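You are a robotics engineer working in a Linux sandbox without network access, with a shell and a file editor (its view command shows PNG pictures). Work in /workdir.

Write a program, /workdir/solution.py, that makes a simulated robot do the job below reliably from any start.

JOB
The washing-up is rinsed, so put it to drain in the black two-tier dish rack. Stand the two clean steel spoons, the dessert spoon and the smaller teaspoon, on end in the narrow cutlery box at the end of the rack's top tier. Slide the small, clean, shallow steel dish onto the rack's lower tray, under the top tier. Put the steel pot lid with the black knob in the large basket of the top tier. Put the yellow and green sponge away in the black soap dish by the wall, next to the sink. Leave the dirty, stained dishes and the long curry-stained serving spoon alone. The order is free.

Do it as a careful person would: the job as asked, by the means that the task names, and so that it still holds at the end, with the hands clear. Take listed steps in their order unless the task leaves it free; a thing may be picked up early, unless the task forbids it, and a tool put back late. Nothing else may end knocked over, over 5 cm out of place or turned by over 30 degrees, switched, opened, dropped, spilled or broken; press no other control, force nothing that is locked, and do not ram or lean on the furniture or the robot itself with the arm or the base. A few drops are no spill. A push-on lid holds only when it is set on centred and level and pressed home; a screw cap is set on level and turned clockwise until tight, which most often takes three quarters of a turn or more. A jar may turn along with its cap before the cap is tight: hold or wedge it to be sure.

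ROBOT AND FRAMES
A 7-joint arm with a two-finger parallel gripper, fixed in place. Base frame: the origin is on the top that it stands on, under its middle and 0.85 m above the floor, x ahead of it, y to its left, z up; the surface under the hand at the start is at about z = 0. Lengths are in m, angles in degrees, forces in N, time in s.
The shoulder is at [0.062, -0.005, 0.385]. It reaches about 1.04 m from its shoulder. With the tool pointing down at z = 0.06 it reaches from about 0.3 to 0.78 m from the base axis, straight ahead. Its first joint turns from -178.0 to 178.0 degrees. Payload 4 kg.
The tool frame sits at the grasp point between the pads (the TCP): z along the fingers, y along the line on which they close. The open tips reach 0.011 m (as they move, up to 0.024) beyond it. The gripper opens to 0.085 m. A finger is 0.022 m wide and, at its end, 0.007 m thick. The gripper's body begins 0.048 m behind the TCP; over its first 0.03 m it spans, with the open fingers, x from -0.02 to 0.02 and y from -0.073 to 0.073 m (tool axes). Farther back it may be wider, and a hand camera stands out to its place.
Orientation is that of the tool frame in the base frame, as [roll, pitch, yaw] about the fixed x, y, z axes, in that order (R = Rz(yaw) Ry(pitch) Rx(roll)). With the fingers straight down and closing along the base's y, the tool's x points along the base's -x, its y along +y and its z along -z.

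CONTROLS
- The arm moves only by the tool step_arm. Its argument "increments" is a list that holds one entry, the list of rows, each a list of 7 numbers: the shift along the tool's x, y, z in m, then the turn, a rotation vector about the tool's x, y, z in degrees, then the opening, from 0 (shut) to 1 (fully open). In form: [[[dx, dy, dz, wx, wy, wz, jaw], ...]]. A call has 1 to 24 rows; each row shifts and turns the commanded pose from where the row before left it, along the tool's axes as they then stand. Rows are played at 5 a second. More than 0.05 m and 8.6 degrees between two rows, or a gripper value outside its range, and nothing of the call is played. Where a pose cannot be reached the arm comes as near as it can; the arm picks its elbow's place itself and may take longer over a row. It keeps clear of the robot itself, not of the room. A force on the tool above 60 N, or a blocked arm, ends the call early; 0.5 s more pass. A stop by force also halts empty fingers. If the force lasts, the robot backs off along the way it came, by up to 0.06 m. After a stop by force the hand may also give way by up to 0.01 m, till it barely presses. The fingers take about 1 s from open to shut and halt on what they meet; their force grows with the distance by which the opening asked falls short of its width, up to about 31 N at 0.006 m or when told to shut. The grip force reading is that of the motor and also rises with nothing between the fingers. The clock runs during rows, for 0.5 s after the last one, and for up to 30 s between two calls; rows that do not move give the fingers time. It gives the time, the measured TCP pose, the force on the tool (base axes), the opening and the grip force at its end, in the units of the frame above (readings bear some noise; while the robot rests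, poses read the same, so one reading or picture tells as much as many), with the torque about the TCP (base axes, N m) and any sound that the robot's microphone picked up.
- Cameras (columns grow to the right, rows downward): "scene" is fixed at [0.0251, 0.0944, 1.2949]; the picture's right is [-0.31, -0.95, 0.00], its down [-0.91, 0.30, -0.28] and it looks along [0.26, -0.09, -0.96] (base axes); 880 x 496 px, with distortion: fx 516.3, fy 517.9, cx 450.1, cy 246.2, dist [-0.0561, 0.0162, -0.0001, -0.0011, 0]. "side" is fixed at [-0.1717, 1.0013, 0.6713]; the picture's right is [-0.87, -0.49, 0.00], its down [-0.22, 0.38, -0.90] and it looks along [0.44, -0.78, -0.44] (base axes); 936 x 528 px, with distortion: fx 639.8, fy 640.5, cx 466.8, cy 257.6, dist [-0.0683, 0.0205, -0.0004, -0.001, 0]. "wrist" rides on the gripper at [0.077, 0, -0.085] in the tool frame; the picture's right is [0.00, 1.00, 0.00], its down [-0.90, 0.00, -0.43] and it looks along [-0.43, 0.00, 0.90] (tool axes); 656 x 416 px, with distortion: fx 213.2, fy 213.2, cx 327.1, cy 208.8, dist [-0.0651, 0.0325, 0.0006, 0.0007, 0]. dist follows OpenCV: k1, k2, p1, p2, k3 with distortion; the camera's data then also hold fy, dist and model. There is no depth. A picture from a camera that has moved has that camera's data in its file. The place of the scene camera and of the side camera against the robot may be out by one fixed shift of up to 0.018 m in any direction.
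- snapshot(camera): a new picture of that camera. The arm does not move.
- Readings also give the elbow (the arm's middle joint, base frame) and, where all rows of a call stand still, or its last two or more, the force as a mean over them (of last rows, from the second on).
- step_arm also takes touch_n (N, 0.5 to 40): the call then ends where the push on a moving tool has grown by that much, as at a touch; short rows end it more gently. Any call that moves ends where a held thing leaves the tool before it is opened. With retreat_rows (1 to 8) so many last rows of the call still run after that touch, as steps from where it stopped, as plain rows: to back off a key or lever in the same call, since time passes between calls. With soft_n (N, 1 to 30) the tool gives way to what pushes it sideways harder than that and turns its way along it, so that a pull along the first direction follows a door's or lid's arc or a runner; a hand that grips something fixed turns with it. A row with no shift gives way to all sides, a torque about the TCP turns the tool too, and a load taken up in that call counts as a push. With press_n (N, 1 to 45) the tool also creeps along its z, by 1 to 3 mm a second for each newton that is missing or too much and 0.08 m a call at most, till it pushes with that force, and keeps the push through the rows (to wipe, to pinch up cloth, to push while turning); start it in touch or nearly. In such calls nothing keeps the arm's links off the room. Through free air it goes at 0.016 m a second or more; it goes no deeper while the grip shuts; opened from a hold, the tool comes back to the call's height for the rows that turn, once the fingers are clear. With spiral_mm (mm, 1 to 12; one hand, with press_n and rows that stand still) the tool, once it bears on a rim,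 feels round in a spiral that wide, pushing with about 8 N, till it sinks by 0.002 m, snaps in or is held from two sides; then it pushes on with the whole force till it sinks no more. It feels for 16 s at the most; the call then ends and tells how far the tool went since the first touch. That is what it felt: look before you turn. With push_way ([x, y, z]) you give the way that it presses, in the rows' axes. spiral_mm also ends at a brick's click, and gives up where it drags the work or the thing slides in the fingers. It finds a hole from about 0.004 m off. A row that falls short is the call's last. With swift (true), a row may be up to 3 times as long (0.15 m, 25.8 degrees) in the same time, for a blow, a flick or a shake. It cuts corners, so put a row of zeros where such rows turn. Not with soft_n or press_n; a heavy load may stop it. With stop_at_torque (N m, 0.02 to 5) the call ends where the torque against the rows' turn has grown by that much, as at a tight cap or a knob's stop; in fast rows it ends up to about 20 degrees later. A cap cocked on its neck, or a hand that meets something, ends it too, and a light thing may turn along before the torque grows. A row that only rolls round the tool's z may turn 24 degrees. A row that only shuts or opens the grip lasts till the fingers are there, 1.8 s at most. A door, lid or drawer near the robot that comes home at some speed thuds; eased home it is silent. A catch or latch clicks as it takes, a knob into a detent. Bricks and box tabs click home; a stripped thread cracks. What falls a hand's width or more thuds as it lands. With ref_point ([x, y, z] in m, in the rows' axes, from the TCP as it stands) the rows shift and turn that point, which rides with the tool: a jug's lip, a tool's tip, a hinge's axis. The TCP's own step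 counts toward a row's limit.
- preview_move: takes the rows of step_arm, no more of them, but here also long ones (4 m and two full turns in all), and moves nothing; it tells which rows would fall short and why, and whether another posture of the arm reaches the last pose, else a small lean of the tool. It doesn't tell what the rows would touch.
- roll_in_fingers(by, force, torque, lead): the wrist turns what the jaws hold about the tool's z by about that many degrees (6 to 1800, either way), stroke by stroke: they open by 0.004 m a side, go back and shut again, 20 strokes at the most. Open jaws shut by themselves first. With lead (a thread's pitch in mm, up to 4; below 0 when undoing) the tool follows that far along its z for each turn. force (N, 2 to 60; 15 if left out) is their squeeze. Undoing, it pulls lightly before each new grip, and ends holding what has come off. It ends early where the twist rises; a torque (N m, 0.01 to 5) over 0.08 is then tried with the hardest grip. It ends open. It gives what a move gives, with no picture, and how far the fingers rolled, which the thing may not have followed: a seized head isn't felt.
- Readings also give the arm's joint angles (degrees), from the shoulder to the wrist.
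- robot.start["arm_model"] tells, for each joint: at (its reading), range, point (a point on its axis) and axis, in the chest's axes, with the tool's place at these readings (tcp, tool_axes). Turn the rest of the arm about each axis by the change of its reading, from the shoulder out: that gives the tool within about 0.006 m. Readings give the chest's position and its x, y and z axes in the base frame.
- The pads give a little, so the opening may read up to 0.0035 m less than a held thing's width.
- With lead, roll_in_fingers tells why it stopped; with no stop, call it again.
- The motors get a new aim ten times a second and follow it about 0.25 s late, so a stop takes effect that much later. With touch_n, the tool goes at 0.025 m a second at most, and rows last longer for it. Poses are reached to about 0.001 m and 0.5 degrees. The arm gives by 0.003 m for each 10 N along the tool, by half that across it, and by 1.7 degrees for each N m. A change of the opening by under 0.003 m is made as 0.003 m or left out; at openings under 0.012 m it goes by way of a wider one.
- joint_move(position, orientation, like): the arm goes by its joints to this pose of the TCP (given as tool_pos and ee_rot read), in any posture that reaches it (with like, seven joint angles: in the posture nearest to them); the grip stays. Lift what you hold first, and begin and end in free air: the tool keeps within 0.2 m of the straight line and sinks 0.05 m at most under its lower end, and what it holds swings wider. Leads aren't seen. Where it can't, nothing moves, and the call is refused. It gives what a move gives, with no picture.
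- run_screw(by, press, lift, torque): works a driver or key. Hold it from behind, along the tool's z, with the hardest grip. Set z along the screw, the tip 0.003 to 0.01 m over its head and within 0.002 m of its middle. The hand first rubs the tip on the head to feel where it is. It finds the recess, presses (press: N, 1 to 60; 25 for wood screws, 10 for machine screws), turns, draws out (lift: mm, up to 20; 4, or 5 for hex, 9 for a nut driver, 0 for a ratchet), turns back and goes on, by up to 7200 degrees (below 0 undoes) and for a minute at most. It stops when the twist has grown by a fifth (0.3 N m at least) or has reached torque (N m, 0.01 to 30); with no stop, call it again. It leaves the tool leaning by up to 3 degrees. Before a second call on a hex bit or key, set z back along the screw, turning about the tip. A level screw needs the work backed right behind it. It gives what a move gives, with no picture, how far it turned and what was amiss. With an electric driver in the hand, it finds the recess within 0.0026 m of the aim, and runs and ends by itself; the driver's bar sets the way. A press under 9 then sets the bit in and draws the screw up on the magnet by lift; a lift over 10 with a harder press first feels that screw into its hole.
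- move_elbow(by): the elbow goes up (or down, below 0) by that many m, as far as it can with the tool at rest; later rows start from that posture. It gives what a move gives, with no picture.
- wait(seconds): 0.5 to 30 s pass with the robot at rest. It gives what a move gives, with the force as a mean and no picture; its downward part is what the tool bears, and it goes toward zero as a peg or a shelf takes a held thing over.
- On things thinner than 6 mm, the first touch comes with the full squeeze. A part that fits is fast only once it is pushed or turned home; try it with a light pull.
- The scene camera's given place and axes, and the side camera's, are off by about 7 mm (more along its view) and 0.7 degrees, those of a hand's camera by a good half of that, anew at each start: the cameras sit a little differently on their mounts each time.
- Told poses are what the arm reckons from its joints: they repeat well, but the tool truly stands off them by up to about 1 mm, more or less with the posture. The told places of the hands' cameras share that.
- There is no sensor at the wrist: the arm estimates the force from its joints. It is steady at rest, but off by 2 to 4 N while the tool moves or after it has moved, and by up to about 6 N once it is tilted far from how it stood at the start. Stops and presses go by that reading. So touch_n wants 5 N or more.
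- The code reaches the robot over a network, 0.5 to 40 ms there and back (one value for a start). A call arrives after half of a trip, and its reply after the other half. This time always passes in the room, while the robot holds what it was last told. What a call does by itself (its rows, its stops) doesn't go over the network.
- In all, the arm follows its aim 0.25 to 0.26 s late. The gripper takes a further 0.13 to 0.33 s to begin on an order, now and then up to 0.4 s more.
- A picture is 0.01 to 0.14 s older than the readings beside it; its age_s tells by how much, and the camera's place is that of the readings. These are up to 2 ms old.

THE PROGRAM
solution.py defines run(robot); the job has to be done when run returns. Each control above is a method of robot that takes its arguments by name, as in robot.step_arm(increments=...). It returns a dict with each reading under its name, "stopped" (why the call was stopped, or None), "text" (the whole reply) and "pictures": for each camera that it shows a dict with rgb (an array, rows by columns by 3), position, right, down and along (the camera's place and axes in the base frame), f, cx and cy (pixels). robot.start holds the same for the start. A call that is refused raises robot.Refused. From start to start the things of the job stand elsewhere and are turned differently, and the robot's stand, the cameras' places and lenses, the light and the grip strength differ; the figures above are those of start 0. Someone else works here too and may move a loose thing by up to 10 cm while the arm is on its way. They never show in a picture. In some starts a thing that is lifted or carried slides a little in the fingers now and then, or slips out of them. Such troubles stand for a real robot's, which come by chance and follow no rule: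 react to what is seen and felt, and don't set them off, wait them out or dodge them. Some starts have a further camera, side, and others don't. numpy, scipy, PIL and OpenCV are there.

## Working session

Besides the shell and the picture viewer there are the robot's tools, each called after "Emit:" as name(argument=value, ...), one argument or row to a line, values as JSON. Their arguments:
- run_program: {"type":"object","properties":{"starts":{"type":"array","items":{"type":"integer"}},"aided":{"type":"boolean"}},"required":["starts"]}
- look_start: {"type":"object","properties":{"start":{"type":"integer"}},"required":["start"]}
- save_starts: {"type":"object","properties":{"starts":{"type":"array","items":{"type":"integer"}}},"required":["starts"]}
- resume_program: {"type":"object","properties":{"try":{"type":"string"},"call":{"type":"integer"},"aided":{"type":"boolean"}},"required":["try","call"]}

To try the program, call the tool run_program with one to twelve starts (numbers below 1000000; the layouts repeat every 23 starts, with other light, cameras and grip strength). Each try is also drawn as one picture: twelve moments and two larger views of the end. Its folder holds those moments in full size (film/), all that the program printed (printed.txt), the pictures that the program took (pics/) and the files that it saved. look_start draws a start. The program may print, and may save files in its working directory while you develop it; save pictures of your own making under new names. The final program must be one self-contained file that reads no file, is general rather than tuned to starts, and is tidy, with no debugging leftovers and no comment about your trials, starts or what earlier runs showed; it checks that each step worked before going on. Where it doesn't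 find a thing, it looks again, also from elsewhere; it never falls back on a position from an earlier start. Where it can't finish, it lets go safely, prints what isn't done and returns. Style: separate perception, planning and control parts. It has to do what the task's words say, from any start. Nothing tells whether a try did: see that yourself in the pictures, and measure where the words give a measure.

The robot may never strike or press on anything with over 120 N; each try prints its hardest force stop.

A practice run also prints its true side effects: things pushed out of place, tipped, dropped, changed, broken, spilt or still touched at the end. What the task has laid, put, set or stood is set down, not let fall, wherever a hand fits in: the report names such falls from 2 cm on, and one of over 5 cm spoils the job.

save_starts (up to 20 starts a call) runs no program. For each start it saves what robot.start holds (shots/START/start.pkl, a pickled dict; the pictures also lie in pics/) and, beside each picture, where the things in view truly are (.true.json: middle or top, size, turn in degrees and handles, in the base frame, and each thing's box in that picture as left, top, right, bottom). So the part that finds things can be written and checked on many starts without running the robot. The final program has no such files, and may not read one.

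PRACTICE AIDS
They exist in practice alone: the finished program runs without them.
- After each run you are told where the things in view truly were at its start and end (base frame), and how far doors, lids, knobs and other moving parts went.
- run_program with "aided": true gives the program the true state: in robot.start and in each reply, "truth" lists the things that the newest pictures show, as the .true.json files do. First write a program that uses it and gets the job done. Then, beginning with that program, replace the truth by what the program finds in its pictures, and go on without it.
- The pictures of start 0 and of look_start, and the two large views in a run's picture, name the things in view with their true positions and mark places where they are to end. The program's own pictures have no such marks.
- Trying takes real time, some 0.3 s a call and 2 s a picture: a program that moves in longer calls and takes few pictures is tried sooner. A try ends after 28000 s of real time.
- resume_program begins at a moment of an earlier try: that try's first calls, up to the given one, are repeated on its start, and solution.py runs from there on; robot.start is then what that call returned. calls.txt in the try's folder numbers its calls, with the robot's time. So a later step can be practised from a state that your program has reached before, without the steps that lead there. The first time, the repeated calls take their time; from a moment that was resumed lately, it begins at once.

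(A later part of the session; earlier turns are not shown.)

```bash
cd /workdir; cat dev/src/40_job*
```

```text
# Control: the job ---------------------------------------------------------------------------------

# Where the camera goes to look down on the furniture, the open counter and the rack's mat: x, y, z and heading.
FURNITURE_VIEWS = [(0.6, -0.16, 0.6, 180), (0.55, 0.02, 0.55, -110), (0.2, -0.24, 0.42, -150), (0.08, -0.25, 0.42, -150)]
COUNTER_VIEWS = [(0.3, 0.26, 0.3, -100), (0.46, 0.27, 0.3, -130), (0.65, 0.28, 0.3, 180), (0.66, 0.5, 0.3, -150),
                 (0.5, 0.46, 0.3, 160), (0.52, 0.66, 0.3, -140), (0.31, 0.62, 0.3, 180), (0.17, 0.43, 0.3, -170)]
MAT_VIEWS = [(0.3, 0.08, 0.33, 180), (0.33, -0.04, 0.33, -150), (0.3, -0.16, 0.33, 180), (0.33, -0.27, 0.33, -160)]
# Between which openings the fingers stand in a good grip. A spoon that is gripped edge-on is thinner.
GRIP_WIDTH = {LID: (0.015, 0.045), DISH: (0.0005, 0.015), SPONGE: (0.0325, 0.06),
              TEASPOON: (0.0045, 0.015), SPOON: (0.0055, 0.015)}
ORDER = (LID, DISH, SPONGE, SPOON, TEASPOON)


class Job:
    """Looks round, and then puts the things away one by one, checking each step."""
    ATTEMPTS = 16

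    def __init__(self, robot):
        self.world = World()
        self.planner = Planner(Kinematics(robot.start), self.world)
        self.strategy = Strategy(self.planner, self.world)
        self.eye = Eye(self.world)
        self.arm = Arm(robot, self.planner)
        self.left = dict.fromkeys(ORDER, "it was not got to")
        self.doubted = None

    def run(self):
        try:
            self.survey()
            for name in ORDER * 2:
                if name in self.left:
                    self.put_away(name)
            self.go_to_view((0.4, 0.25, 0.5), 180)
        except Trouble as trouble:
            print(f"Stopped: {trouble}.")
        for name, reason in self.left.items():
            print(f"Not done: the {name}, because {reason}.")
        if not self.left:
            print("Everything is put away.")

    # Looking

    def go_to_view(self, eye, heading, target=None):
        """Takes the camera to about a point. Returns False if it cannot get there."""
        postures = self.strategy.viewpoint(np.array(eye), heading, self.arm.joints, target)
        if postures is None:
            return False
        self.arm.travel(postures)
        self.arm.set_opening(FULL_OPENING)
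        return True

    def look_from(self, stations, target=None):
        """Views from those of the stations (x, y, z, heading) that can be reached."""
        views = []
        for *eye, heading in stations:
            try:
                if self.go_to_view(eye, heading, target):
                    views.append(self.arm.view())
            except Trouble as trouble:
                print(f"A view is left out: {trouble}.")
        if len(views) < 2:
            raise Trouble("the camera cannot be taken where it is needed")
        return views

    def survey(self):
        """Calibrates the camera, and finds the furniture, the things and what else is in the way."""
        views = self.look_from(FURNITURE_VIEWS + COUNTER_VIEWS)
        self.eye.calibrate(views)
        self.eye.find_furniture(views)
        if self.world.rack is None or self.world.soap is None:
            more = self.look_from(np.add(FURNITURE_VIEWS, (-0.04, 0.07, 0.03, 40)))
            self.eye.study(more)
            self.eye.find_furniture(more)
        for name in ORDER:
            self.eye.find_thing(name, views)
        self.eye.find_clutter(views)

    def search(self, name):
        """Looks for a thing all over the counter, if need be a second time from elsewhere."""
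        for aside in ((0, 0, 0, 0), (0.04, -0.07, -0.04, 35)):
            views = self.look_from(np.add(COUNTER_VIEWS, aside))
            self.eye.study(views)
            if self.eye.find_thing(name, views):
                return True
        return False

    def look_closely(self, name):
        """Looks for a thing, and for its neighbours, from three sides of where it was last seen."""
        last = self.world.things[name]
        heading = np.degrees(np.arctan2(-last[1, 3], -last[0, 3]))
        eyes = place(flat(*last[:2, 3], yaw_of(last)), [(0, 0.085, 0.2), (0.03, 0, 0.21), (0, -0.085, 0.2)])
        views = self.look_from([(*eye, heading) for eye in eyes], last[:3, 3])
        self.eye.study(views)
        for other, pose in list(self.world.things.items()):
            if other != name and np.linalg.norm((pose - last)[:2, 3]) < 0.2:
                self.eye.find_thing(other, views, near=pose)
        if not self.eye.find_thing(name, views, near=last):
            del self.world.things[name]

    def locate(self, name):
        """Finds out exactly where a thing lies now. Returns False if it is nowhere on the counter."""
        for _ in range(5):
            if name not in self.world.things and not self.search(name):
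                return False
            last = self.world.things[name]
            self.look_closely(name)
            if name in self.world.things and np.linalg.norm((self.world.things[name] - last)[:2, 3]) < 0.04:
                return True
        return name in self.world.things

    def confirm(self, name, pose):
        """Checks that a picture shows a thing at its pose, unless an earlier doubt about that pose proved idle."""
        if self.doubted is not None and np.abs(self.doubted - pose)[:2, 3].max() < 0.003:
            return
        if not self.eye.lies_at(name, self.arm.view(), pose):
            self.doubted = pose
            raise Trouble("it is not seen where it should be")

    # Handling

    def put_away(self, name):
        """Puts a thing in its place, trying anew after each trouble."""
        if (self.world.soap if name == SPONGE else self.world.rack) is None:
            self.left[name] = "its place was not found"
            return
        for _ in range(self.ATTEMPTS):
            try:
                if not self.locate(name):
                    if name not in self.world.stowed:
                        self.left[name] = "it was not found"
                    return
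                transfer = self.strategy.plan(name, self.arm.joints)
                if transfer is None:
                    self.left[name] = "the hand cannot get at it"
                    return
                self.move(name, transfer)
                if transfer.final:
                    self.check_place(name)
                    del self.left[name]
                    return
            except Trouble as trouble:
                print(f"Trouble with the {name}: {trouble}.")
                self.left[name] = str(trouble)

    def check_place(self, name):
        """Checks that a thing is seen in its place, if need be from a little way off."""
        here = self.arm.trail[-1]
        for back, side, up in ((0, 0, 0), (0.02, 0, 0.045), (0.03, 0.04, 0.02), (0.03, -0.04, 0.02)):
            pose = raised(here @ shift(0, side, -back), up)
            if back and not (self.strategy.is_open(self.arm.joints, pose, self.arm.opening) and self.arm.glide(pose)):
                continue
            if self.strategy.is_open(self.arm.joints, pose, FULL_OPENING):
                self.arm.set_opening(FULL_OPENING)
            if self.eye.in_place(name, self.arm.view()):
                return
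        raise Trouble("it is not seen in its place")

    def move(self, name, transfer):
        """Carries out a transfer. Whatever happens, the hand is empty and in free air afterwards."""
        pose, grasp = self.world.things[name], transfer.grasp
        try:
            self.arm.set_opening(grasp.opening)
            self.arm.travel(transfer.postures)
            if not len(self.planner.straight(self.arm.joints, transfer.way, slack=0.01)[0]):
                raise Trouble("the arm did not take the planned posture")
            self.confirm(name, pose)
            (self.drag if transfer.dragged else self.carry)(name, pose, transfer)
        except Trouble:
            self.strategy.misses[name, grasp.kind] += self.world.things.get(name) is pose
            self.back_out(name, pose, grasp)
            raise

    def carry(self, name, pose, transfer):
        """Takes a thing up, carries it to its berth and sets it down."""
        if transfer.final and name in SPOON_LENGTH and pose[2, 2] > 0:
            self.press_flat(pose @ transfer.grasp.tool)
        self.take(name, pose, transfer.grasp)
        self.require(name, self.arm.glide(*transfer.carry))
        self.set_down(name, transfer)
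        self.strategy.stagings[name] += not transfer.final

    def require(self, name, went_well=True):
        """Checks that the thing is well in the hand and that a motion went to its end."""
        narrowest, widest = GRIP_WIDTH[name]
        if not self.arm.holds():
            self.world.things[name] = flat(*self.arm.pose[:2, 3])
            raise Trouble("it is not in the hand")
        if not narrowest < self.arm.width < widest:
            raise Trouble("it is badly gripped")
        if not went_well:
            raise Trouble("something is in its way")

    def drag(self, name, pose, transfer):
        """Presses on a thing with the shut fingers and draws it along the counter."""
        arm, grip = self.arm, pose @ transfer.grasp.tool
        arm.feel_down(grip, 0.016, 0.01)
        if arm.pose[2, 3] > grip[2, 3] + 0.014:
            raise Trouble("the fingers did not come down on it")
        end, clear = transfer.carry
        pressed = raised(arm.trail[-1], -0.0012)
        if not arm.glide(pressed, raised(end, (pressed - grip)[2, 3]), step=0.005, touch=20):
            raise Trouble("something is in its way")
        self.world.things[name] = transfer.berth.way[-1]
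        arm.glide(clear)

    def press_flat(self, grip):
        """Presses on a spoon's handle with the shut fingers, so that it does not lie rolled to one side."""
        self.arm.set_opening(0)
        self.arm.feel_down(grip, 0.012, 0.001)
        self.arm.glide(raised(grip, 0.015))

    def take(self, name, pose, grasp):
        """Goes down to a thing, grips it and lifts it. A spoon is gripped with the fingertips on the counter."""
        arm, grip = self.arm, pose @ grasp.tool
        arm.set_opening(grasp.opening)
        if name in SPOON_LENGTH:
            arm.feel_down(grip, 0.006, 0.005)
        else:
            arm.glide(grip, touch=6)
        if arm.pose[2, 3] > grip[2, 3] + 0.005:
            raise Trouble("the fingers met something above it")
        if name != DISH:
            self.confirm(name, pose)
        if name in SPOON_LENGTH:
            arm.glide(raised(arm.trail[-1], -0.001))
        arm.set_opening(grasp.closed, rows=2)
        self.require(name)
        self.require(name, arm.glide(raised(grip, LIFT), step=0.015))

    def set_down(self, name, transfer):
        """Lowers the thing till it touches, lets go and draws the hand back."""
        arm, berth, grasp = self.arm, transfer.berth, transfer.grasp
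        *approach, rest = (pose @ grasp.tool for pose in berth.way)
        # The light teaspoon would spring from the fingers if it were pressed onto the floor of the box.
        arm.feel_down(rest, 0.012, -0.002 if transfer.final and name == TEASPOON else 0.01, by_way_of=approach[1:])
        self.require(name, np.linalg.norm((arm.pose - rest)[:3, 3]) < 0.02)
        if arm.stopped:
            arm.glide(raised(arm.pose, 0.001))
        arm.set_opening(grasp.opening, rows=5)
        del self.world.things[name]
        (self.world.stowed if transfer.final else self.world.things)[name] = berth.way[-1]
        if not arm.glide(*berth.way_out(arm.trail[-1]), step=0.012):
            raise Trouble("the hand met something on its way out")

    def back_out(self, name, pose, grasp):
        """After trouble, lays a held thing back where it was taken from, and brings the hand into free air."""
        arm, spheres = self.arm, np.vstack(hand_spheres(grasp.opening))
        grip = pose @ grasp.tool
        if arm.opening == grasp.closed and arm.holds() and np.abs(arm.pose - grip).max() > 0.02:
            arm.retrace(lambda tool: np.abs(tool - raised(grip, LIFT)).max() < 0.003)
            if arm.holds():
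                arm.trail = arm.trail[-1:]
                arm.glide(raised(arm.pose, grip[2, 3] + 0.002 - arm.pose[2, 3]), touch=5)
        arm.set_opening(grasp.opening, rows=3)
        arm.retrace(lambda tool: self.planner.hand_gap([tool], spheres)[0] > 0.035)


def run(robot):
    Job(robot).run()
```

```bash
cd /workdir; cat dev/src/00_head* dev/src/10_view*
```

```text
"""Puts the rinsed washing-up in the dish rack and the sponge in the soap dish.

Perception finds the furniture and the things with the hand's camera, planning chooses grasps and
collision-free motions, and control carries them out and checks each step.
Lengths are in metres and poses are 4 x 4 matrices in the base frame.
"""
import collections
import itertools
from dataclasses import dataclass, field, replace

import cv2
import numpy as np
from scipy.spatial.transform import Rotation as Rot

# Geometry ---------------------------------------------------------------------------------------

X, Y, Z = np.eye(3)
inv = np.linalg.inv


def unit(v):
    v = np.asarray(v, float)
    return v / np.maximum(np.linalg.norm(v, axis=-1, keepdims=True), 1e-12)


def spin(axis, angle):
    """Rotation matrices about a unit axis by angles in radians (any batch shape)."""
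    x, y, z = axis
    k = np.array([[0, -z, y], [z, 0, -x], [-y, x, 0]], float)
    a = np.asarray(angle, float)[..., None, None]
    return np.eye(3) + np.sin(a) * k + (1 - np.cos(a)) * (k @ k)


def frame(position=(0, 0, 0), rotation=np.eye(3)):
    pose = np.eye(4)
    pose[:3, :3], pose[:3, 3] = rotation, position
    return pose


def shift(x=0.0, y=0.0, z=0.0):
    return frame((x, y, z))


def turn(axis, degrees):
    return frame(rotation=spin(axis, np.radians(degrees)))


def flat(x, y, yaw=0.0, z=0.0):
    """The pose of a thing that stands level."""
    return shift(x, y, z) @ turn(Z, yaw)


def yaw_of(pose):
    return np.degrees(np.arctan2(pose[1, 0], pose[0, 0]))


def wrapped(degrees):
    return (degrees + 180) % 360 - 180


def place(pose, points):
    """Points given in a pose's own axes, in the base frame."""
    return np.asarray(points, float) @ pose[:3, :3].T + pose[:3, 3]


def hand(heading=0.0, tilt=0.0, bank=0.0):
    """The tool's orientation, in degrees. The camera looks toward the heading. A positive tilt swings
    the fingers from straight down toward the heading (camera below), a positive bank to its left."""
    return turn(Z, heading) @ turn(X, bank) @ turn(Y, -tilt) @ np.diag([-1.0, 1.0, -1.0, 1.0])


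def between(a, b, step=0.01, degrees=3.0):
    """Evenly spaced poses on the straight way from a to b, without a."""
    move, twist = b[:3, 3] - a[:3, 3], Rot.from_matrix(a[:3, :3].T @ b[:3, :3]).as_rotvec()
    count = int(np.ceil(max(np.linalg.norm(move) / step, np.degrees(np.linalg.norm(twist)) / degrees, 1) - 1e-6))
    return [frame(a[:3, 3] + t * move, a[:3, :3] @ Rot.from_rotvec(t * twist).as_matrix())
            for t in np.arange(1, count + 1) / count]


def through(poses, step=0.01, degrees=3.0):
    """Evenly spaced poses on the straight ways through some poses."""
    return [poses[0]] + [pose for a, b in zip(poses, poses[1:]) for pose in between(a, b, step, degrees)]


def raised(pose, by):
    return shift(z=by) @ pose


def nudge(numbers):
    """The small motions that rows of six numbers stand for: a shift and a rotation vector."""
    motion = np.tile(np.eye(4), (*np.shape(numbers)[:-1], 1, 1))
    motion[..., :3, 3], motion[..., :3, :3] = numbers[..., :3], Rot.from_rotvec(numbers[..., 3:]).as_matrix()
    return motion


def least(costs, size, rounds, count):
    """Numbers, each of about 0 +- 1, with the least cost, by drawing trials ever closer to the best ones."""
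    rng = np.random.default_rng(0)
    middle, shape = np.zeros(size), np.eye(size)
    for _ in range(rounds):
        trials = middle + rng.normal(size=(count, size)) @ np.linalg.cholesky(shape).T
        best = trials[np.argsort(costs(trials))[:count // 6]]
        gain = best.mean(0) - middle
        middle, shape = middle + gain, 0.25 * shape + 0.75 * (np.cov(best.T) + 0.4 * np.outer(gain, gain))
    return middle


# What the things look like ------------------------------------------------------------------------

LID, DISH, SPONGE, TEASPOON, SPOON = "pot lid", "steel dish", "sponge", "teaspoon", "dessert spoon"
LID_RADIUS, LID_HEIGHT, KNOB_RADIUS, KNOB_LEVEL = 0.106, 0.056, 0.018, 0.049
DISH_RADIUS, DISH_HEIGHT = 0.046, 0.03
SPONGE_SIZE = (0.09, 0.06, 0.032)
SPOON_LENGTH = {TEASPOON: 0.14, SPOON: 0.189}
# Stations along a spoon from the handle's end to the bowl's tip: place, half width and height, in lengths.
SPOON_SHAPE = np.array([[-0.494, 0.018, 0.008], [-0.48, 0.029, 0.008], [-0.42, 0.031, 0.008], [-0.3, 0.028, 0.016],
                        [-0.13, 0.022, 0.048], [0.0, 0.018, 0.069], [0.135, 0.017, 0.09], [0.185, 0.03, 0.08],
                        [0.226, 0.08, 0.072], [0.265, 0.1, 0.069], [0.306, 0.106, 0.068], [0.386, 0.098, 0.068],
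                        [0.456, 0.066, 0.07], [0.49, 0.038, 0.072], [0.504, 0.008, 0.073]])
# How a spoon can come to rest: hollow side up, rolled to either side, or upside down.
SPOON_ROLLS = (np.eye(4), turn(X, 17), turn(X, -17))
SPOON_FLIP = {name: shift(z=0.105 * length) @ turn(Y, 4) @ turn(X, 180) for name, length in SPOON_LENGTH.items()}
# The rack, in its own frame: x from its open front to its back, y toward the cutlery box.
RACK, SOAP_DISH = "dish rack", "soap dish"
RACK_HALF, RACK_TOP, TIER_FLOOR, TRAY_FLOOR, RIB_TOP = (0.1455, 0.2455), 0.273, 0.179, 0.033, 0.217
DIVIDER, DIVIDER_TOP, BOX_END, BASKET_MIDDLE = 0.13, 0.2704, 0.229, -0.048
# The middle and the half size of the plain drying mat, which sticks out in front of the rack.
MAT_MIDDLE, MAT_HALF, MAT_TOP = (-0.054, 0.005), (0.198, 0.25), 0.004
# The rim of the fish-shaped soap dish, whose tail points along its x, and the scouring pad in it.
SOAP_RIM = [(0.146, 0.032), (0.118, 0.055), (0.075, 0.078), (0.03, 0.093), (-0.01, 0.097), (-0.055, 0.088),
            (-0.095, 0.06), (-0.123, 0.025), (-0.155, -0.045), (-0.125, -0.078), (-0.065, -0.093), (0, -0.096),
            (0.065, -0.093), (0.118, -0.078), (0.154, -0.06), (0.143, -0.035), (0.138, -0.003)]
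SOAP_TOP, SOAP_PAD = 0.05, flat(0.042, -0.006, 8, 0.016)


def spoon_point(name, along):
    """The point of a spoon's shaft or rim that lies so many lengths from its middle toward its tip."""
    return SPOON_LENGTH[name] * np.array([along, 0, np.interp(along, SPOON_SHAPE[:, 0], SPOON_SHAPE[:, 2])])


# Perception: pictures and the counter's pattern ---------------------------------------------------

def blur(image, sigma):
    return cv2.GaussianBlur(image, (0, 0), sigma)


def sample(image, uv, outside=0.0):
    """Bilinear samples of an image at pixel positions (..., 2)."""
    at = np.asarray(uv, np.float32).reshape(-1, 2)
    padded = np.resize(at, (-(-len(at) // 1024), 1024, 2))
    values = cv2.remap(image, padded, None, cv2.INTER_LINEAR, borderValue=(outside,) * 4)
    return values.reshape(-1, *image.shape[2:])[:len(at)].reshape(*np.shape(uv)[:-1], *image.shape[2:])


def adjust(misfit, count):
    """Numbers, each expected to be 0 +- 1, that best explain misfits of about 1 with some outliers."""
    numbers = np.zeros(count)
    for step in range(7):
        gaps = misfit(numbers)
        if step in (0, 3):
            slopes = np.stack([(misfit(numbers + 0.1 * e) - gaps) / 0.1 for e in np.eye(count)], 1)
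        weighted = slopes.T / (1 + (gaps / max(16 / 2 ** step, 1)) ** 2)
        numbers -= np.linalg.solve(weighted @ slopes + np.eye(count), weighted @ gaps + numbers)
    return numbers


@dataclass
class Camera:
    """A camera's pose (x to the right, y down, z along its view) and lens (fx, fy, cx, cy, k1, k2, p1, p2)."""
    pose: np.ndarray
    lens: np.ndarray

    def project(self, points):
        """The pixels that show points; those behind the camera or far to its side get (-1000, -1000)."""
        fx, fy, cx, cy, k1, k2, p1, p2 = map(float, self.lens)
        x, y, z = np.moveaxis((np.asarray(points) - self.pose[:3, 3]) @ self.pose[:3, :3], -1, 0)
        ahead = z > 0.4 * np.hypot(x, y)
        x, y = x / np.where(ahead, z, 1), y / np.where(ahead, z, 1)
        r2 = x * x + y * y
        gain = 1 + r2 * (k1 + k2 * r2) + 2 * (p1 * y + p2 * x)
        uv = np.stack([fx * (x * gain + p2 * r2) + cx, fy * (y * gain + p1 * r2) + cy], -1)
        return np.where(ahead[..., None], uv, -1000)

    def hit(self, uv, level=0.0):
        """The points at a height that pixels show."""
        fx, fy, cx, cy = self.lens[:4]
        xy = cv2.undistortPointsIter(np.array(uv, float).reshape(-1, 1, 2), np.array([[fx, 0, cx], [0, fy, cy], Z]),
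                                     self.lens[4:], None, None, (cv2.TERM_CRITERIA_COUNT, 12, 0))[:, 0]
        rays = np.c_[xy, np.ones(len(xy))] @ self.pose[:3, :3].T
        return self.pose[:3, 3] + rays * (level - self.pose[2, 3]) / rays[:, 2:]

    def corrected(self, numbers):
        return Camera(self.pose @ nudge(numbers), self.lens)


class View:
    """A picture of the hand's camera, with the tool's pose and the opening of the fingers."""

    def __init__(self, picture, tool, opening):
        axes = np.array([picture[key] for key in ("right", "down", "along")], float).T
        lens = [picture["f"], picture["fy"], picture["cx"] - 0.5, picture["cy"] - 0.5, *picture["dist"][:4]]
        self.told = Camera(frame(picture["position"], Rot.from_matrix(axes).as_matrix()), np.array(lens, float))
        self.tool, self.opening, self.rgb = tool, opening, np.asarray(picture["rgb"], np.uint8)
        self.grey = np.log(cv2.cvtColor(self.rgb, cv2.COLOR_RGB2GRAY).astype(np.float32) + 8)
        self.brightness = np.percentile(self.rgb.mean(2), 75)
        tone = blur(np.log(self.rgb.astype(np.float32) + 8), 0.6)
        self.slope_down, self.slope_across = np.gradient(tone, axis=(0, 1))
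        self.camera = self.free = self.pattern = self.weight = self.lines = self.busy = self.cover = None

    def seen_by(self, camera):
        """Sets the camera, marks the pixels that the hand leaves free, and maps the picture onto the counter."""
        self.camera = camera
        self.free = np.ones(self.grey.shape, np.float32)
        pads, body = hand_spheres(self.opening)
        corners = np.array(list(itertools.product((-0.9, 0.9), repeat=3)))
        links = body[:16].reshape(2, 2, 4, 4)
        for part in (pads[pads[:, 1] < 0], pads[pads[:, 1] > 0], links[:, 0], links[:, 1], body[16:19]):
            part = part.reshape(-1, 1, 4)
            uv = camera.project(place(self.tool, part[..., :3] + (part[..., 3:] + 0.001) * corners)).reshape(-1, 2)
            cv2.fillConvexPoly(self.free, cv2.convexHull(uv[uv[:, 0] > -1000].astype(np.int32)), 0)
        self.free[-75:] = self.free[:2] = self.free[:, :2] = self.free[:, -2:] = 0

        uv = camera.project(cell_points()).astype(np.float32)
        down, across = np.gradient(uv[::4, ::4], 4, axis=(0, 1))
        area = np.abs(down[..., 0] * across[..., 1] - down[..., 1] * across[..., 0])
        fineness = cv2.resize(area / np.sqrt((down ** 2 + across ** 2).sum(2) / 2 + 1e-6), CELLS[::-1])
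        glare = cv2.morphologyEx((self.rgb.max(2) > 235).astype(np.float32), cv2.MORPH_OPEN, np.ones((11, 11)))
        free = cv2.erode(cv2.remap(self.free * (1 - glare), uv, None, cv2.INTER_NEAREST), np.ones((5, 5)))
        self.weight = free * np.clip(2 * fineness - 0.7, 0, 1)
        sharp, soft = (cv2.remap(image, uv, None, cv2.INTER_LINEAR, borderMode=cv2.BORDER_REFLECT)
                       for image in (self.grey, blur(self.grey, 1)))
        grey = sharp + np.clip(fineness - 1.2, 0, 1) * (soft - sharp)
        pattern = blur(grey, 0.7) - blur(grey, 2.0)
        self.busy = cv2.erode(np.clip(np.sqrt(blur(pattern ** 2, 1)) / 0.04 - 0.4, 0, 1), disc(0.006))
        self.pattern = pattern / np.exp(0.5 * blur(np.log(blur(pattern ** 2, 2) + 0.02 ** 2), 10))
        dy, dx = np.gradient(self.pattern)
        xx, xy, yy = blur(dx * dx, 3), blur(dx * dy, 3), blur(dy * dy, 3)
        self.lines = np.clip(4 * np.hypot(xx - yy, 2 * xy) / (xx + yy + 0.01) - 2.2, 0, 1)
        self.cover = np.maximum(self.lines, 0.4)

    def colours(self, points):
        """The colours at which points are seen, and whether they are."""
        uv = self.camera.project(points)
        return sample(self.rgb, uv).astype(np.float32), sample(self.free, uv)

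    def edges(self, points, directions, faint=0.06):
        """How plainly edges run through some points in some directions, from -1 to 1, and whether they are seen."""
        uv = self.camera.project(points)
        du, dv = np.moveaxis(unit(self.camera.project(points + 0.001 * directions) - uv)[..., None], -2, 0)
        down, across = sample(self.slope_down, uv), sample(self.slope_across, uv)
        over, along = ((du * down - dv * across) ** 2).mean(-1), ((du * across + dv * down) ** 2).mean(-1)
        return (over - 3 * along) / (over + 3 * along + faint ** 2) + 0.25, sample(self.free, uv)

    def covered(self, points):
        """How surely the counter behind some points is hidden, from 0 to 1, and what this view's word weighs."""
        eye = self.camera.pose[:3, 3]
        cells = cell_of(eye + (points - eye) * eye[2] / np.maximum(eye[2] - points[..., 2:], 1e-3))
        return sample(self.cover, cells), sample(self.weight, cells)


CELL, CORNER, CELLS = 0.0015, np.array([-0.05, -0.4]), (580, 800)


def cell_points(level=0.0, every=1):
    """The grid on which the counter is mapped: x runs down its rows and y along its columns."""
    x, y = (first + CELL * np.arange(0, count, every) for first, count in zip(CORNER, CELLS))
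    return np.stack(np.broadcast_arrays(x[:, None], y, level), -1)


def cell_of(points):
    return ((np.asarray(points)[..., :2] - CORNER) / CELL)[..., ::-1]


class Counter:
    """The speckles of the granite as all views show them. They serve to correct the camera's place,
    and to tell things from the counter: whatever lies there hides them. On the mat, whatever is not plain counts."""
    MOUNT_ERROR = np.array([0.003, 0.003, 0.008] + [0.007] * 3)
    POSE_ERROR = np.array([0.0005] * 3 + [0.001] * 3)
    MATCH_ERROR = 0.0004

    def __init__(self):
        self.correction = np.zeros(6)
        self.mosaic = np.zeros((2, *CELLS), np.float32)
        self.off_mat = np.ones(CELLS, np.float32)

    @staticmethod
    def matches(first, second, both, reach):
        """Points where two patterns show the same speckles: as the first and as the second has them."""
        half, found = 11, []
        rows, columns = np.nonzero(cv2.erode(both.astype(np.uint8), np.ones((2 * half + 1,) * 2))[::18, ::18])
        for i, j in zip(18 * rows, 18 * columns):
            wide = half + reach
            if min(i, j) < wide or i + wide >= CELLS[0] or j + wide >= CELLS[1]:
                continue
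            fit = cv2.matchTemplate(second[i - wide:i + wide + 1, j - wide:j + wide + 1],
                                    first[i - half:i + half + 1, j - half:j + half + 1], cv2.TM_CCOEFF_NORMED)
            u, v = np.unravel_index(fit.argmax(), fit.shape)
            if min(u, v) == 0 or max(u, v) == 2 * reach or fit[u, v] < 0.6:
                continue
            sides = np.array([[fit[u - 1, v], fit[u + 1, v]], [fit[u, v - 1], fit[u, v + 1]]])
            fraction = (sides[:, 0] - sides[:, 1]) / (2 * sides.sum(1) - 4 * fit[u, v] - 1e-9)
            found.append([(i, j), np.array([i + u, j + v]) - reach + fraction])
        spots = CORNER + CELL * np.reshape(found, (-1, 2, 2))
        return np.concatenate([spots, np.zeros((len(spots), 2, 1))], 2).transpose(1, 0, 2)

    def calibrate(self, views, reach):
        """Finds the error of the camera's mount and lens, and of each view's place, where views overlap."""
        for view in views:
            view.seen_by(view.told.corrected(self.correction))
        owners, pixels = [], []
        for (i, a), (j, b) in itertools.combinations(enumerate(views), 2):
            here, there = self.matches(a.pattern, b.pattern, np.minimum(a.weight, b.weight) > 0.2, reach)
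            owners += [(i, j)] * len(here)
            pixels += list(np.stack([a.camera.project(here), b.camera.project(there)], 1))
        owners, pixels = np.reshape(owners, (-1, 2)), np.reshape(pixels, (-1, 2, 2))

        def cameras(numbers):
            return [view.told.corrected(numbers[:6] * self.MOUNT_ERROR).corrected(own * self.POSE_ERROR)
                    for view, own in zip(views, numbers[6:].reshape(-1, 6))]

        def misfit(numbers):
            spots = np.zeros((len(owners), 2, 3))
            for i, camera in enumerate(cameras(numbers)):
                if (owners == i).any():
                    spots[owners == i] = camera.hit(pixels[owners == i])
            return (spots[:, 0, :2] - spots[:, 1, :2]).ravel() / self.MATCH_ERROR

        numbers = adjust(misfit, 6 + 6 * len(views))
        self.correction = numbers[:6] * self.MOUNT_ERROR
        for view, camera in zip(views, cameras(numbers)):
            view.seen_by(camera)

    @staticmethod
    def share(view):
        """What a view adds to the mosaic: its weighted pattern and the weight, which is small where it is covered."""
        weight = view.weight * (0.02 + (1 - view.cover) ** 4)
        return np.stack([weight * view.pattern, weight])

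    def take_in(self, views):
        """Adds views to the mosaic, and marks each as covered where it differs from all the others."""
        for view in views:
            view.weight *= np.abs(self.off_mat) > 0.005
        self.mosaic += sum(map(self.share, views))
        for view in views * 2:
            self.mosaic -= self.share(view)
            other = self.mosaic[0] / (self.mosaic[1] + 1e-3)
            power = np.minimum(blur(view.pattern ** 2 + other ** 2, 1.4), 1.5)
            differs = (blur((view.pattern - other) ** 2, 1.4) + 0.1) / (power + 0.1)
            view.cover = np.where(self.off_mat < 0, view.busy, np.clip(1.4 * differs - 0.4, view.lines, 1))
            self.mosaic += self.share(view)

    def register(self, view):
        """Finds the true place of a further view's camera by fitting the view to the mosaic."""
        camera = view.told.corrected(self.correction)
        view.seen_by(camera)
        pattern, weight = self.mosaic
        here, there = self.matches(view.pattern, pattern / (weight + 1e-3), np.minimum(view.weight, weight) > 0.1, 4)
        if len(here) > 8:
            uv = camera.project(here)
            numbers = adjust(lambda n: (camera.corrected(n * self.POSE_ERROR).hit(uv) - there)[:, :2].ravel()
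                             / self.MATCH_ERROR, 6)
            view.seen_by(camera.corrected(numbers * self.POSE_ERROR))
        return view
```

```bash
cd /workdir; cat dev/src/12_things* dev/src/14_eye*
```

```text
# Perception: the things ---------------------------------------------------------------------------

def ring(radius, z, count=60):
    angles = np.arange(count) * 2 * np.pi / count
    return np.c_[radius * np.cos(angles), radius * np.sin(angles), np.full(count, z)]


def oblong(half_x, half_y, z, corner, count=80):
    """Evenly spaced points round a rectangle with rounded corners."""
    loop = ring(corner, z, 48) @ spin(Z, 0.06).T
    loop[:, :2] += np.sign(loop[:, :2]) * (half_x - corner, half_y - corner)
    return evenly(loop, count)


def evenly(loop, count):
    loop = np.vstack([loop, loop[:1]])
    way = np.r_[0, np.cumsum(np.linalg.norm(np.diff(loop, axis=0), axis=1))]
    return np.stack([np.interp(np.arange(count) * way[-1] / count, way, axis) for axis in loop.T], 1)


def directions(loop):
    return unit(np.roll(loop, -1, 0) - np.roll(loop, 1, 0))


class Figure:
    """An outline in a thing's own frame, with points within and around it, and the thing's further edges."""

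    def __init__(self, outline, *further, depths=(0.006, 0.014)):
        outward = unit(np.cross(directions(outline), Z))
        self.level = outline[:, 2].mean()
        self.within = np.vstack([outline - depth * outward for depth in depths] or [outline * [1, 0.5, 1]])
        self.around = np.vstack([outline + gap * outward for gap in (0.006, 0.011)])
        self.edges = np.vstack([outline, *further])
        self.directions = np.vstack([directions(loop) for loop in (outline, *further)])


def spoon_figure(name):
    shape = SPOON_SHAPE * SPOON_LENGTH[name]
    return Figure(evenly(np.vstack([shape * [1, -1, 1], shape[::-1]]), 130), depths=())


FIGURES = {LID: Figure(ring(LID_RADIUS, 0.003, 90), ring(KNOB_RADIUS, LID_HEIGHT - 0.002, 20), depths=(0.008, 0.02)),
           DISH: Figure(ring(0.0456, 0.028)),
           SPONGE: Figure(oblong(0.0465, 0.0313, 0.031, 0.006)),
           TEASPOON: spoon_figure(TEASPOON),
           SPOON: spoon_figure(SPOON),
           RACK: Figure(oblong(*RACK_HALF, 0.269, 0.028, 200)),
           SOAP_DISH: Figure(evenly(np.c_[SOAP_RIM, np.full(len(SOAP_RIM), SOAP_TOP)], 100),
                             place(SOAP_PAD, oblong(0.0375, 0.045, 0, 0.002, 40)))}
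YAWS = {LID: [0], DISH: [0], SPONGE: range(0, 180, 10), TEASPOON: range(0, 360, 5), SPOON: range(0, 360, 5),
        RACK: range(-20, 21, 2), SOAP_DISH: range(-30, 31, 5)}
LEAST_LIKENESS = {LID: 0.78, DISH: 0.68, SPONGE: 0.85, TEASPOON: 0.76, SPOON: 0.74, RACK: 1.05, SOAP_DISH: 0.6}
LEAST_CRISPNESS = {LID: 0.68, DISH: 0.5, SPONGE: 0.45, TEASPOON: 0.45, SPOON: 0.45}


def greenness(rgb):
    red, green, blue = np.moveaxis(rgb + 6, -1, 0)
    return np.clip((green / np.maximum(red, 0.8 * blue) - 1.15) / 0.25, 0, 1)


def yellowness(rgb):
    red, green, blue = np.moveaxis(rgb + 6, -1, 0)
    return np.clip((np.minimum(red, 1.5 * green) / blue - 2.3) / 0.7, 0, 1)


def mean_over(readings, axis=-1, doubt=3.0):
    """The weighted mean of (values, weights) from several views, drawn toward zero where little is seen."""
    readings = list(readings)
    return sum((v * w).sum(axis) for v, w in readings) / (sum(w.sum(axis) for _, w in readings) + doubt)


def presence(name, view, points):
    """How much points look as if they lay on a thing: by its colour or, for steel, as it hides the granite."""
    if name not in (SPONGE, RACK, SOAP_DISH):
        return view.covered(points)
    rgb, seen = view.colours(points)
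    return greenness(rgb) if name == SPONGE else np.clip(1.2 - 1.5 * rgb.mean(-1) / view.brightness, 0, 1), seen


def each_placed(poses, points):
    return points @ poses[:, :3, :3].transpose(0, 2, 1) + poses[:, None, :3, 3]


def contrast(name, views, poses):
    """For each pose, how much more the thing seems to be within its outline than around it."""
    within, around = each_placed(poses, FIGURES[name].within), each_placed(poses, FIGURES[name].around)
    return (mean_over((presence(name, view, within) for view in views), doubt=20)
            - mean_over(presence(name, view, around) for view in views))


def crispness(figure, views, poses):
    """For each pose, how plainly the figure's edges show."""
    points, along = each_placed(poses, figure.edges), figure.directions @ poses[:, :3, :3].transpose(0, 2, 1)
    return mean_over((view.edges(points, along) for view in views), doubt=10)


def climb(score, pose, spread, rounds=7, count=80):
    """The best pose near a given one, and its score. `spread` tells how far to search: along and about
    the pose's own axes, in metres and degrees."""
    scale = np.array(spread) * [1, 1, 1, np.pi / 180, np.pi / 180, np.pi / 180]
    numbers = least(lambda trials: 0.003 * (trials ** 2).sum(1) - score(pose @ nudge(trials * scale)), 6, rounds, count)
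    pose = pose @ nudge(numbers * scale)
    return pose, score(pose[None])[0]


def presence_map(name, views, level):
    """How much each second cell of the grid looks as if a thing were there, at a height."""
    readings = (presence(name, view, cell_points(level, 2)[:, :, None]) for view in views)
    return mean_over(readings, doubt=0.1).astype(np.float32)


def disc(radius):
    return cv2.getStructuringElement(cv2.MORPH_ELLIPSE, (2 * int(radius / (2 * CELL)) + 1,) * 2)


def candidates(name, views, allowed, count):
    """Level poses at which a thing's outline best matches what the views show, from a search of all the counter."""
    figure, cell = FIGURES[name], 2 * CELL
    points, found = cell_points(figure.level, 2), presence_map(name, views, figure.level)
    if name in SPOON_LENGTH:
        found = cv2.morphologyEx(found, cv2.MORPH_TOPHAT, disc(0.028))
    half = int(np.linalg.norm(figure.around, axis=1).max() / cell) + 2

    def stencil(marks, yaw):
        rows, columns = (np.round(place(turn(Z, yaw), marks)[:, :2] / cell).astype(int) + half).T
        kernel = np.zeros((2 * half + 1,) * 2, np.float32)
        np.add.at(kernel, (rows, columns), 1 / len(marks))
        return kernel

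    scores = np.array([cv2.filter2D(found, -1, stencil(figure.within, yaw) - stencil(figure.around, yaw),
                                    borderType=cv2.BORDER_REPLICATE) for yaw in YAWS[name]])
    best, poses = np.where(allowed(points), scores.max(0), -1), []
    for _ in range(count):
        i, j = np.unravel_index(best.argmax(), best.shape)
        poses.append(flat(*points[i, j, :2], YAWS[name][scores[:, i, j].argmax()]))
        best[np.linalg.norm(points - points[i, j], axis=2) < 0.04] = -1
    return poses


def likeness(name, views, poses):
    """For each pose, how well the thing fits the views there."""
    return 0.5 * contrast(name, views, poses) + crispness(FIGURES[name], views, poses)


def settle(name, views, pose):
    """Fits a thing that lies level to the views. Returns its pose and its likeness."""
    yaw = {LID: 0, DISH: 0, RACK: 0.4}.get(name, 1)
    nearer, _ = climb(lambda poses: contrast(name, views, poses), pose, (0.005, 0.005, 0, 0, 0, 4 * yaw), 4, 48)
    fits = [climb(lambda poses: likeness(name, views, poses), first, (wide, wide, 0, 0, 0, 550 * wide * yaw), 7, 72)
            for first, wide in ((nearer, 0.003), (pose, 0.005))]
    return max(fits, key=lambda fit: fit[1])


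def settle_spoon(name, views, pose):
    """Fits a spoon to the views in each way that it can lie, and returns the best pose and its likeness.
    The pose leaves out a roll to one side."""
    fits = [climb(lambda poses: likeness(name, views, poses), pose @ rest, (0.003, 0.0025, 0, 0, 0, 1.5), 6, 60)
            for rest in (*SPOON_ROLLS, SPOON_FLIP[name])]
    pose, score = fits[np.argmax([score - doubt for (_, score), doubt in zip(fits, (0, 0.03, 0.03, 0.02))])]
    return (flat(*pose[:2, 3], yaw_of(pose)) if pose[2, 2] > 0 else pose), score


def stained(views, pose):
    """Whether there is curry in the middle of a dish."""
    middle = place(pose, np.vstack([ring(radius, 0.01, 12) for radius in (0.008, 0.016, 0.024)]))
    return mean_over((yellowness(rgb), seen) for rgb, seen in (view.colours(middle) for view in views)) > 0.3


def part_seen(name, views, pose):
    """How much of a thing's outline lies within the free part of some view."""
    return np.max([view.colours(place(pose, FIGURES[name].edges))[1] for view in views], 0).mean()


def best_views(name, views, pose):
    """The few views that show the most of a thing from nearest."""
    def worth(view):
        return part_seen(name, [view], pose) / np.linalg.norm((view.camera.pose - pose)[:3, 3])

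    return sorted(views, key=worth)[-4:]


def sightings(name, views, allowed):
    """The poses at which the views show a thing, with their likeness."""
    fits = [settle(name, best_views(name, views, pose), pose) for pose in candidates(name, views, allowed, 4)]
    if name in SPOON_LENGTH:
        fits = [settle_spoon(name, best_views(name, views, pose), pose) for pose, score in fits if score > 0.4]
    return [(pose, score) for pose, score in fits if score > LEAST_LIKENESS[name] and part_seen(name, views, pose) > 0.6
            and not (name in (LID, DISH) and stained(views, pose))]


def in_line(a, b):
    """Whether spoons at two poses would lie on top of each other."""
    return np.all(np.abs((inv(a) @ b)[:2, 3]) < (0.06, 0.015))


def find(name, views, allowed, rival=None, last_seen=None):
    """The pose of a thing, or None if the views do not show it. What looks more like its rival is the rival.
    In doubt, things are where they were last seen."""
    def rated(thing):
        last = (last_seen or {}).get(thing)
        return [(pose, score + 0.2 * (last is not None and in_line(last, pose)))
                for pose, score in sightings(thing, views, allowed)]

    found = rated(name)
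    for taken, better in rated(rival) if rival and found else ():
        found = [(pose, score) for pose, score in found if score > better or not in_line(taken, pose)]
    return max(found, key=lambda fit: fit[1])[0] if found else None


def wall_foot(views, across, positions, stretch):
    """Where the counter meets a wall: the position along an axis (0 or 1) at which an edge best shows.
    If none shows, the wall is taken to be as near as it can be."""
    along = np.eye(3)[1 - across]
    points = np.multiply.outer(positions, np.eye(3)[across])[:, None] + np.multiply.outer(stretch, along)
    strength = mean_over((view.edges(points, along) for view in views), doubt=30)
    return positions[strength.argmax() if strength.max() > 0.4 else 0]


def blobs(views, allowed):
    """Circles (x, y, radius) that fill whatever of some size hides the counter where `allowed` holds."""
    points = cell_points(0.03, 2)
    hidden = ((blur(presence_map(LID, views, 0.03), 1) > 0.6) & allowed(points)).astype(np.uint8)
    hidden = cv2.morphologyEx(hidden, cv2.MORPH_OPEN, disc(0.006))
    for outline in cv2.findContours(hidden, cv2.RETR_EXTERNAL, cv2.CHAIN_APPROX_SIMPLE)[0]:
        cv2.fillConvexPoly(hidden, cv2.convexHull(outline), 1)
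    depth = 2 * CELL * cv2.distanceTransform(hidden, cv2.DIST_L2, 5)
    circles = []
    while depth.max() > 0.022:
        i, j = np.unravel_index(depth.argmax(), depth.shape)
        circles.append((*points[i, j, :2], depth[i, j]))
        depth[np.linalg.norm(points - points[i, j], axis=2) + depth < depth[i, j] + 0.02] = 0
    return circles


def lies_at(name, view, pose, play=0.002):
    """Whether one view shows a thing at a pose, give or take some play."""
    spread = (play, play, play / 3, 0, 0, 400 * play)
    fits = (climb(lambda poses: crispness(FIGURES[name], [view], poses), pose @ roll, spread, 5, 60)
            for roll in SPOON_ROLLS[:3 if name in SPOON_LENGTH else 1])
    return any(score > LEAST_CRISPNESS[name] for _, score in fits)


def stands_at(name, view, pose):
    """Whether one view shows the end of a standing spoon's handle about where the pose has it."""
    figure, foot = FIGURES[name], spoon_point(name, 0.5)
    top = figure.edges[:, 0] < 0.04 - SPOON_LENGTH[name] / 2

    def score(poses):
        along = figure.directions[top] @ poses[:, :3, :3].transpose(0, 2, 1)
        return mean_over([view.edges(each_placed(poses, figure.edges[top] - foot), along, faint=0.03)])

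    fits = (climb(score, pose @ shift(*foot) @ turn(Y, lean), (0.001, 0.002, 0.001, 2, 2, 1.5), 6, 120) for lean in (0, -6, 6))
    return any(fit > (0.42 if name == TEASPOON else 0.65) for _, fit in fits)


class Eye:
    """Keeps the record of the world in line with what the views show."""

    def __init__(self, world):
        self.world, self.counter = world, Counter()

    def calibrate(self, views):
        for reach in (12, 4):
            self.counter.calibrate(views, reach)
        self.counter.take_in(views)

    def study(self, views):
        self.counter.take_in([self.counter.register(view) for view in views])

    def clear_of(self, names, margin, points):
        """Whether points lie over the counter, with a margin to the solids of some names."""
        solids = [solid for solid in self.world.solids() if solid.name in names]
        return distance(solids, points * [1, 1, 0] + 0.005 * Z).min(0).reshape(points.shape[:-1]) > margin

    def find_furniture(self, views):
        """Looks for the soap dish, the rack, and the walls of the corner in which the rack stands."""
        world = self.world
        if world.soap is None:
            world.soap = find(SOAP_DISH, views, lambda points: points[..., 1] < 0)
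        if world.rack is None:
            world.rack = find(RACK, views, lambda points: points[..., 0] > 0.3)
        if world.rack is not None:
            from_middle = np.abs(place(inv(world.rack), cell_points())[..., :2] - MAT_MIDDLE)
            self.counter.off_mat = (from_middle - MAT_HALF).max(-1)
            x, y, _ = place(world.rack, (RACK_HALF[0], -RACK_HALF[1], 0))
            world.back = wall_foot(views, 0, x + np.arange(0, 0.14, 0.001), np.arange(0.15, 0.65, 0.01))
            world.right = wall_foot([view for view in views if view.tool[1, 3] < 0.15], 1,
                                    y - np.arange(0.012, 0.026, 0.001), np.arange(-0.1, 0.4, 0.01))

    def find_thing(self, name, views, near=None):
        """Looks for a thing on the counter, or only near a pose. Returns whether it was found."""
        def allowed(points):
            close = near is None or np.linalg.norm(points[..., :2] - near[:2, 3], axis=-1) < 0.16
            return close & self.clear_of(("wall", "tray floor", "soap dish"), 0.008, points)

        rival = {TEASPOON: SPOON, SPOON: TEASPOON}.get(name)
        pose = find(name, views, allowed, None if rival in self.world.stowed else rival, self.world.things)
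        if pose is not None:
            self.world.things[name] = pose
            self.world.stowed.pop(name, None)
        return pose is not None

    def find_clutter(self, views):
        """Takes whatever else stands on the open counter beside the rack as in the way."""
        def allowed(points):
            beside = (points[..., 0] > 0.15) & (points[..., 1] > 0.25)
            return beside & self.clear_of(("wall", "tray floor", *self.world.things), 0.025, points)

        self.world.clutter = [drum("clutter", circle, circle[2], 0, 0.045) for circle in blobs(views, allowed)]

    def lies_at(self, name, view, pose, play=0.002):
        return lies_at(name, self.counter.register(view), pose, play)

    def in_place(self, name, view):
        """Whether a view shows a thing where it was put away."""
        pose = self.world.stowed[name]
        if name in SPOON_LENGTH:
            return stands_at(name, self.counter.register(view), pose)
        return self.lies_at(name, view, flat(*pose[:2, 3], z=TRAY_FLOOR) if name == DISH else pose, play=0.006)
```

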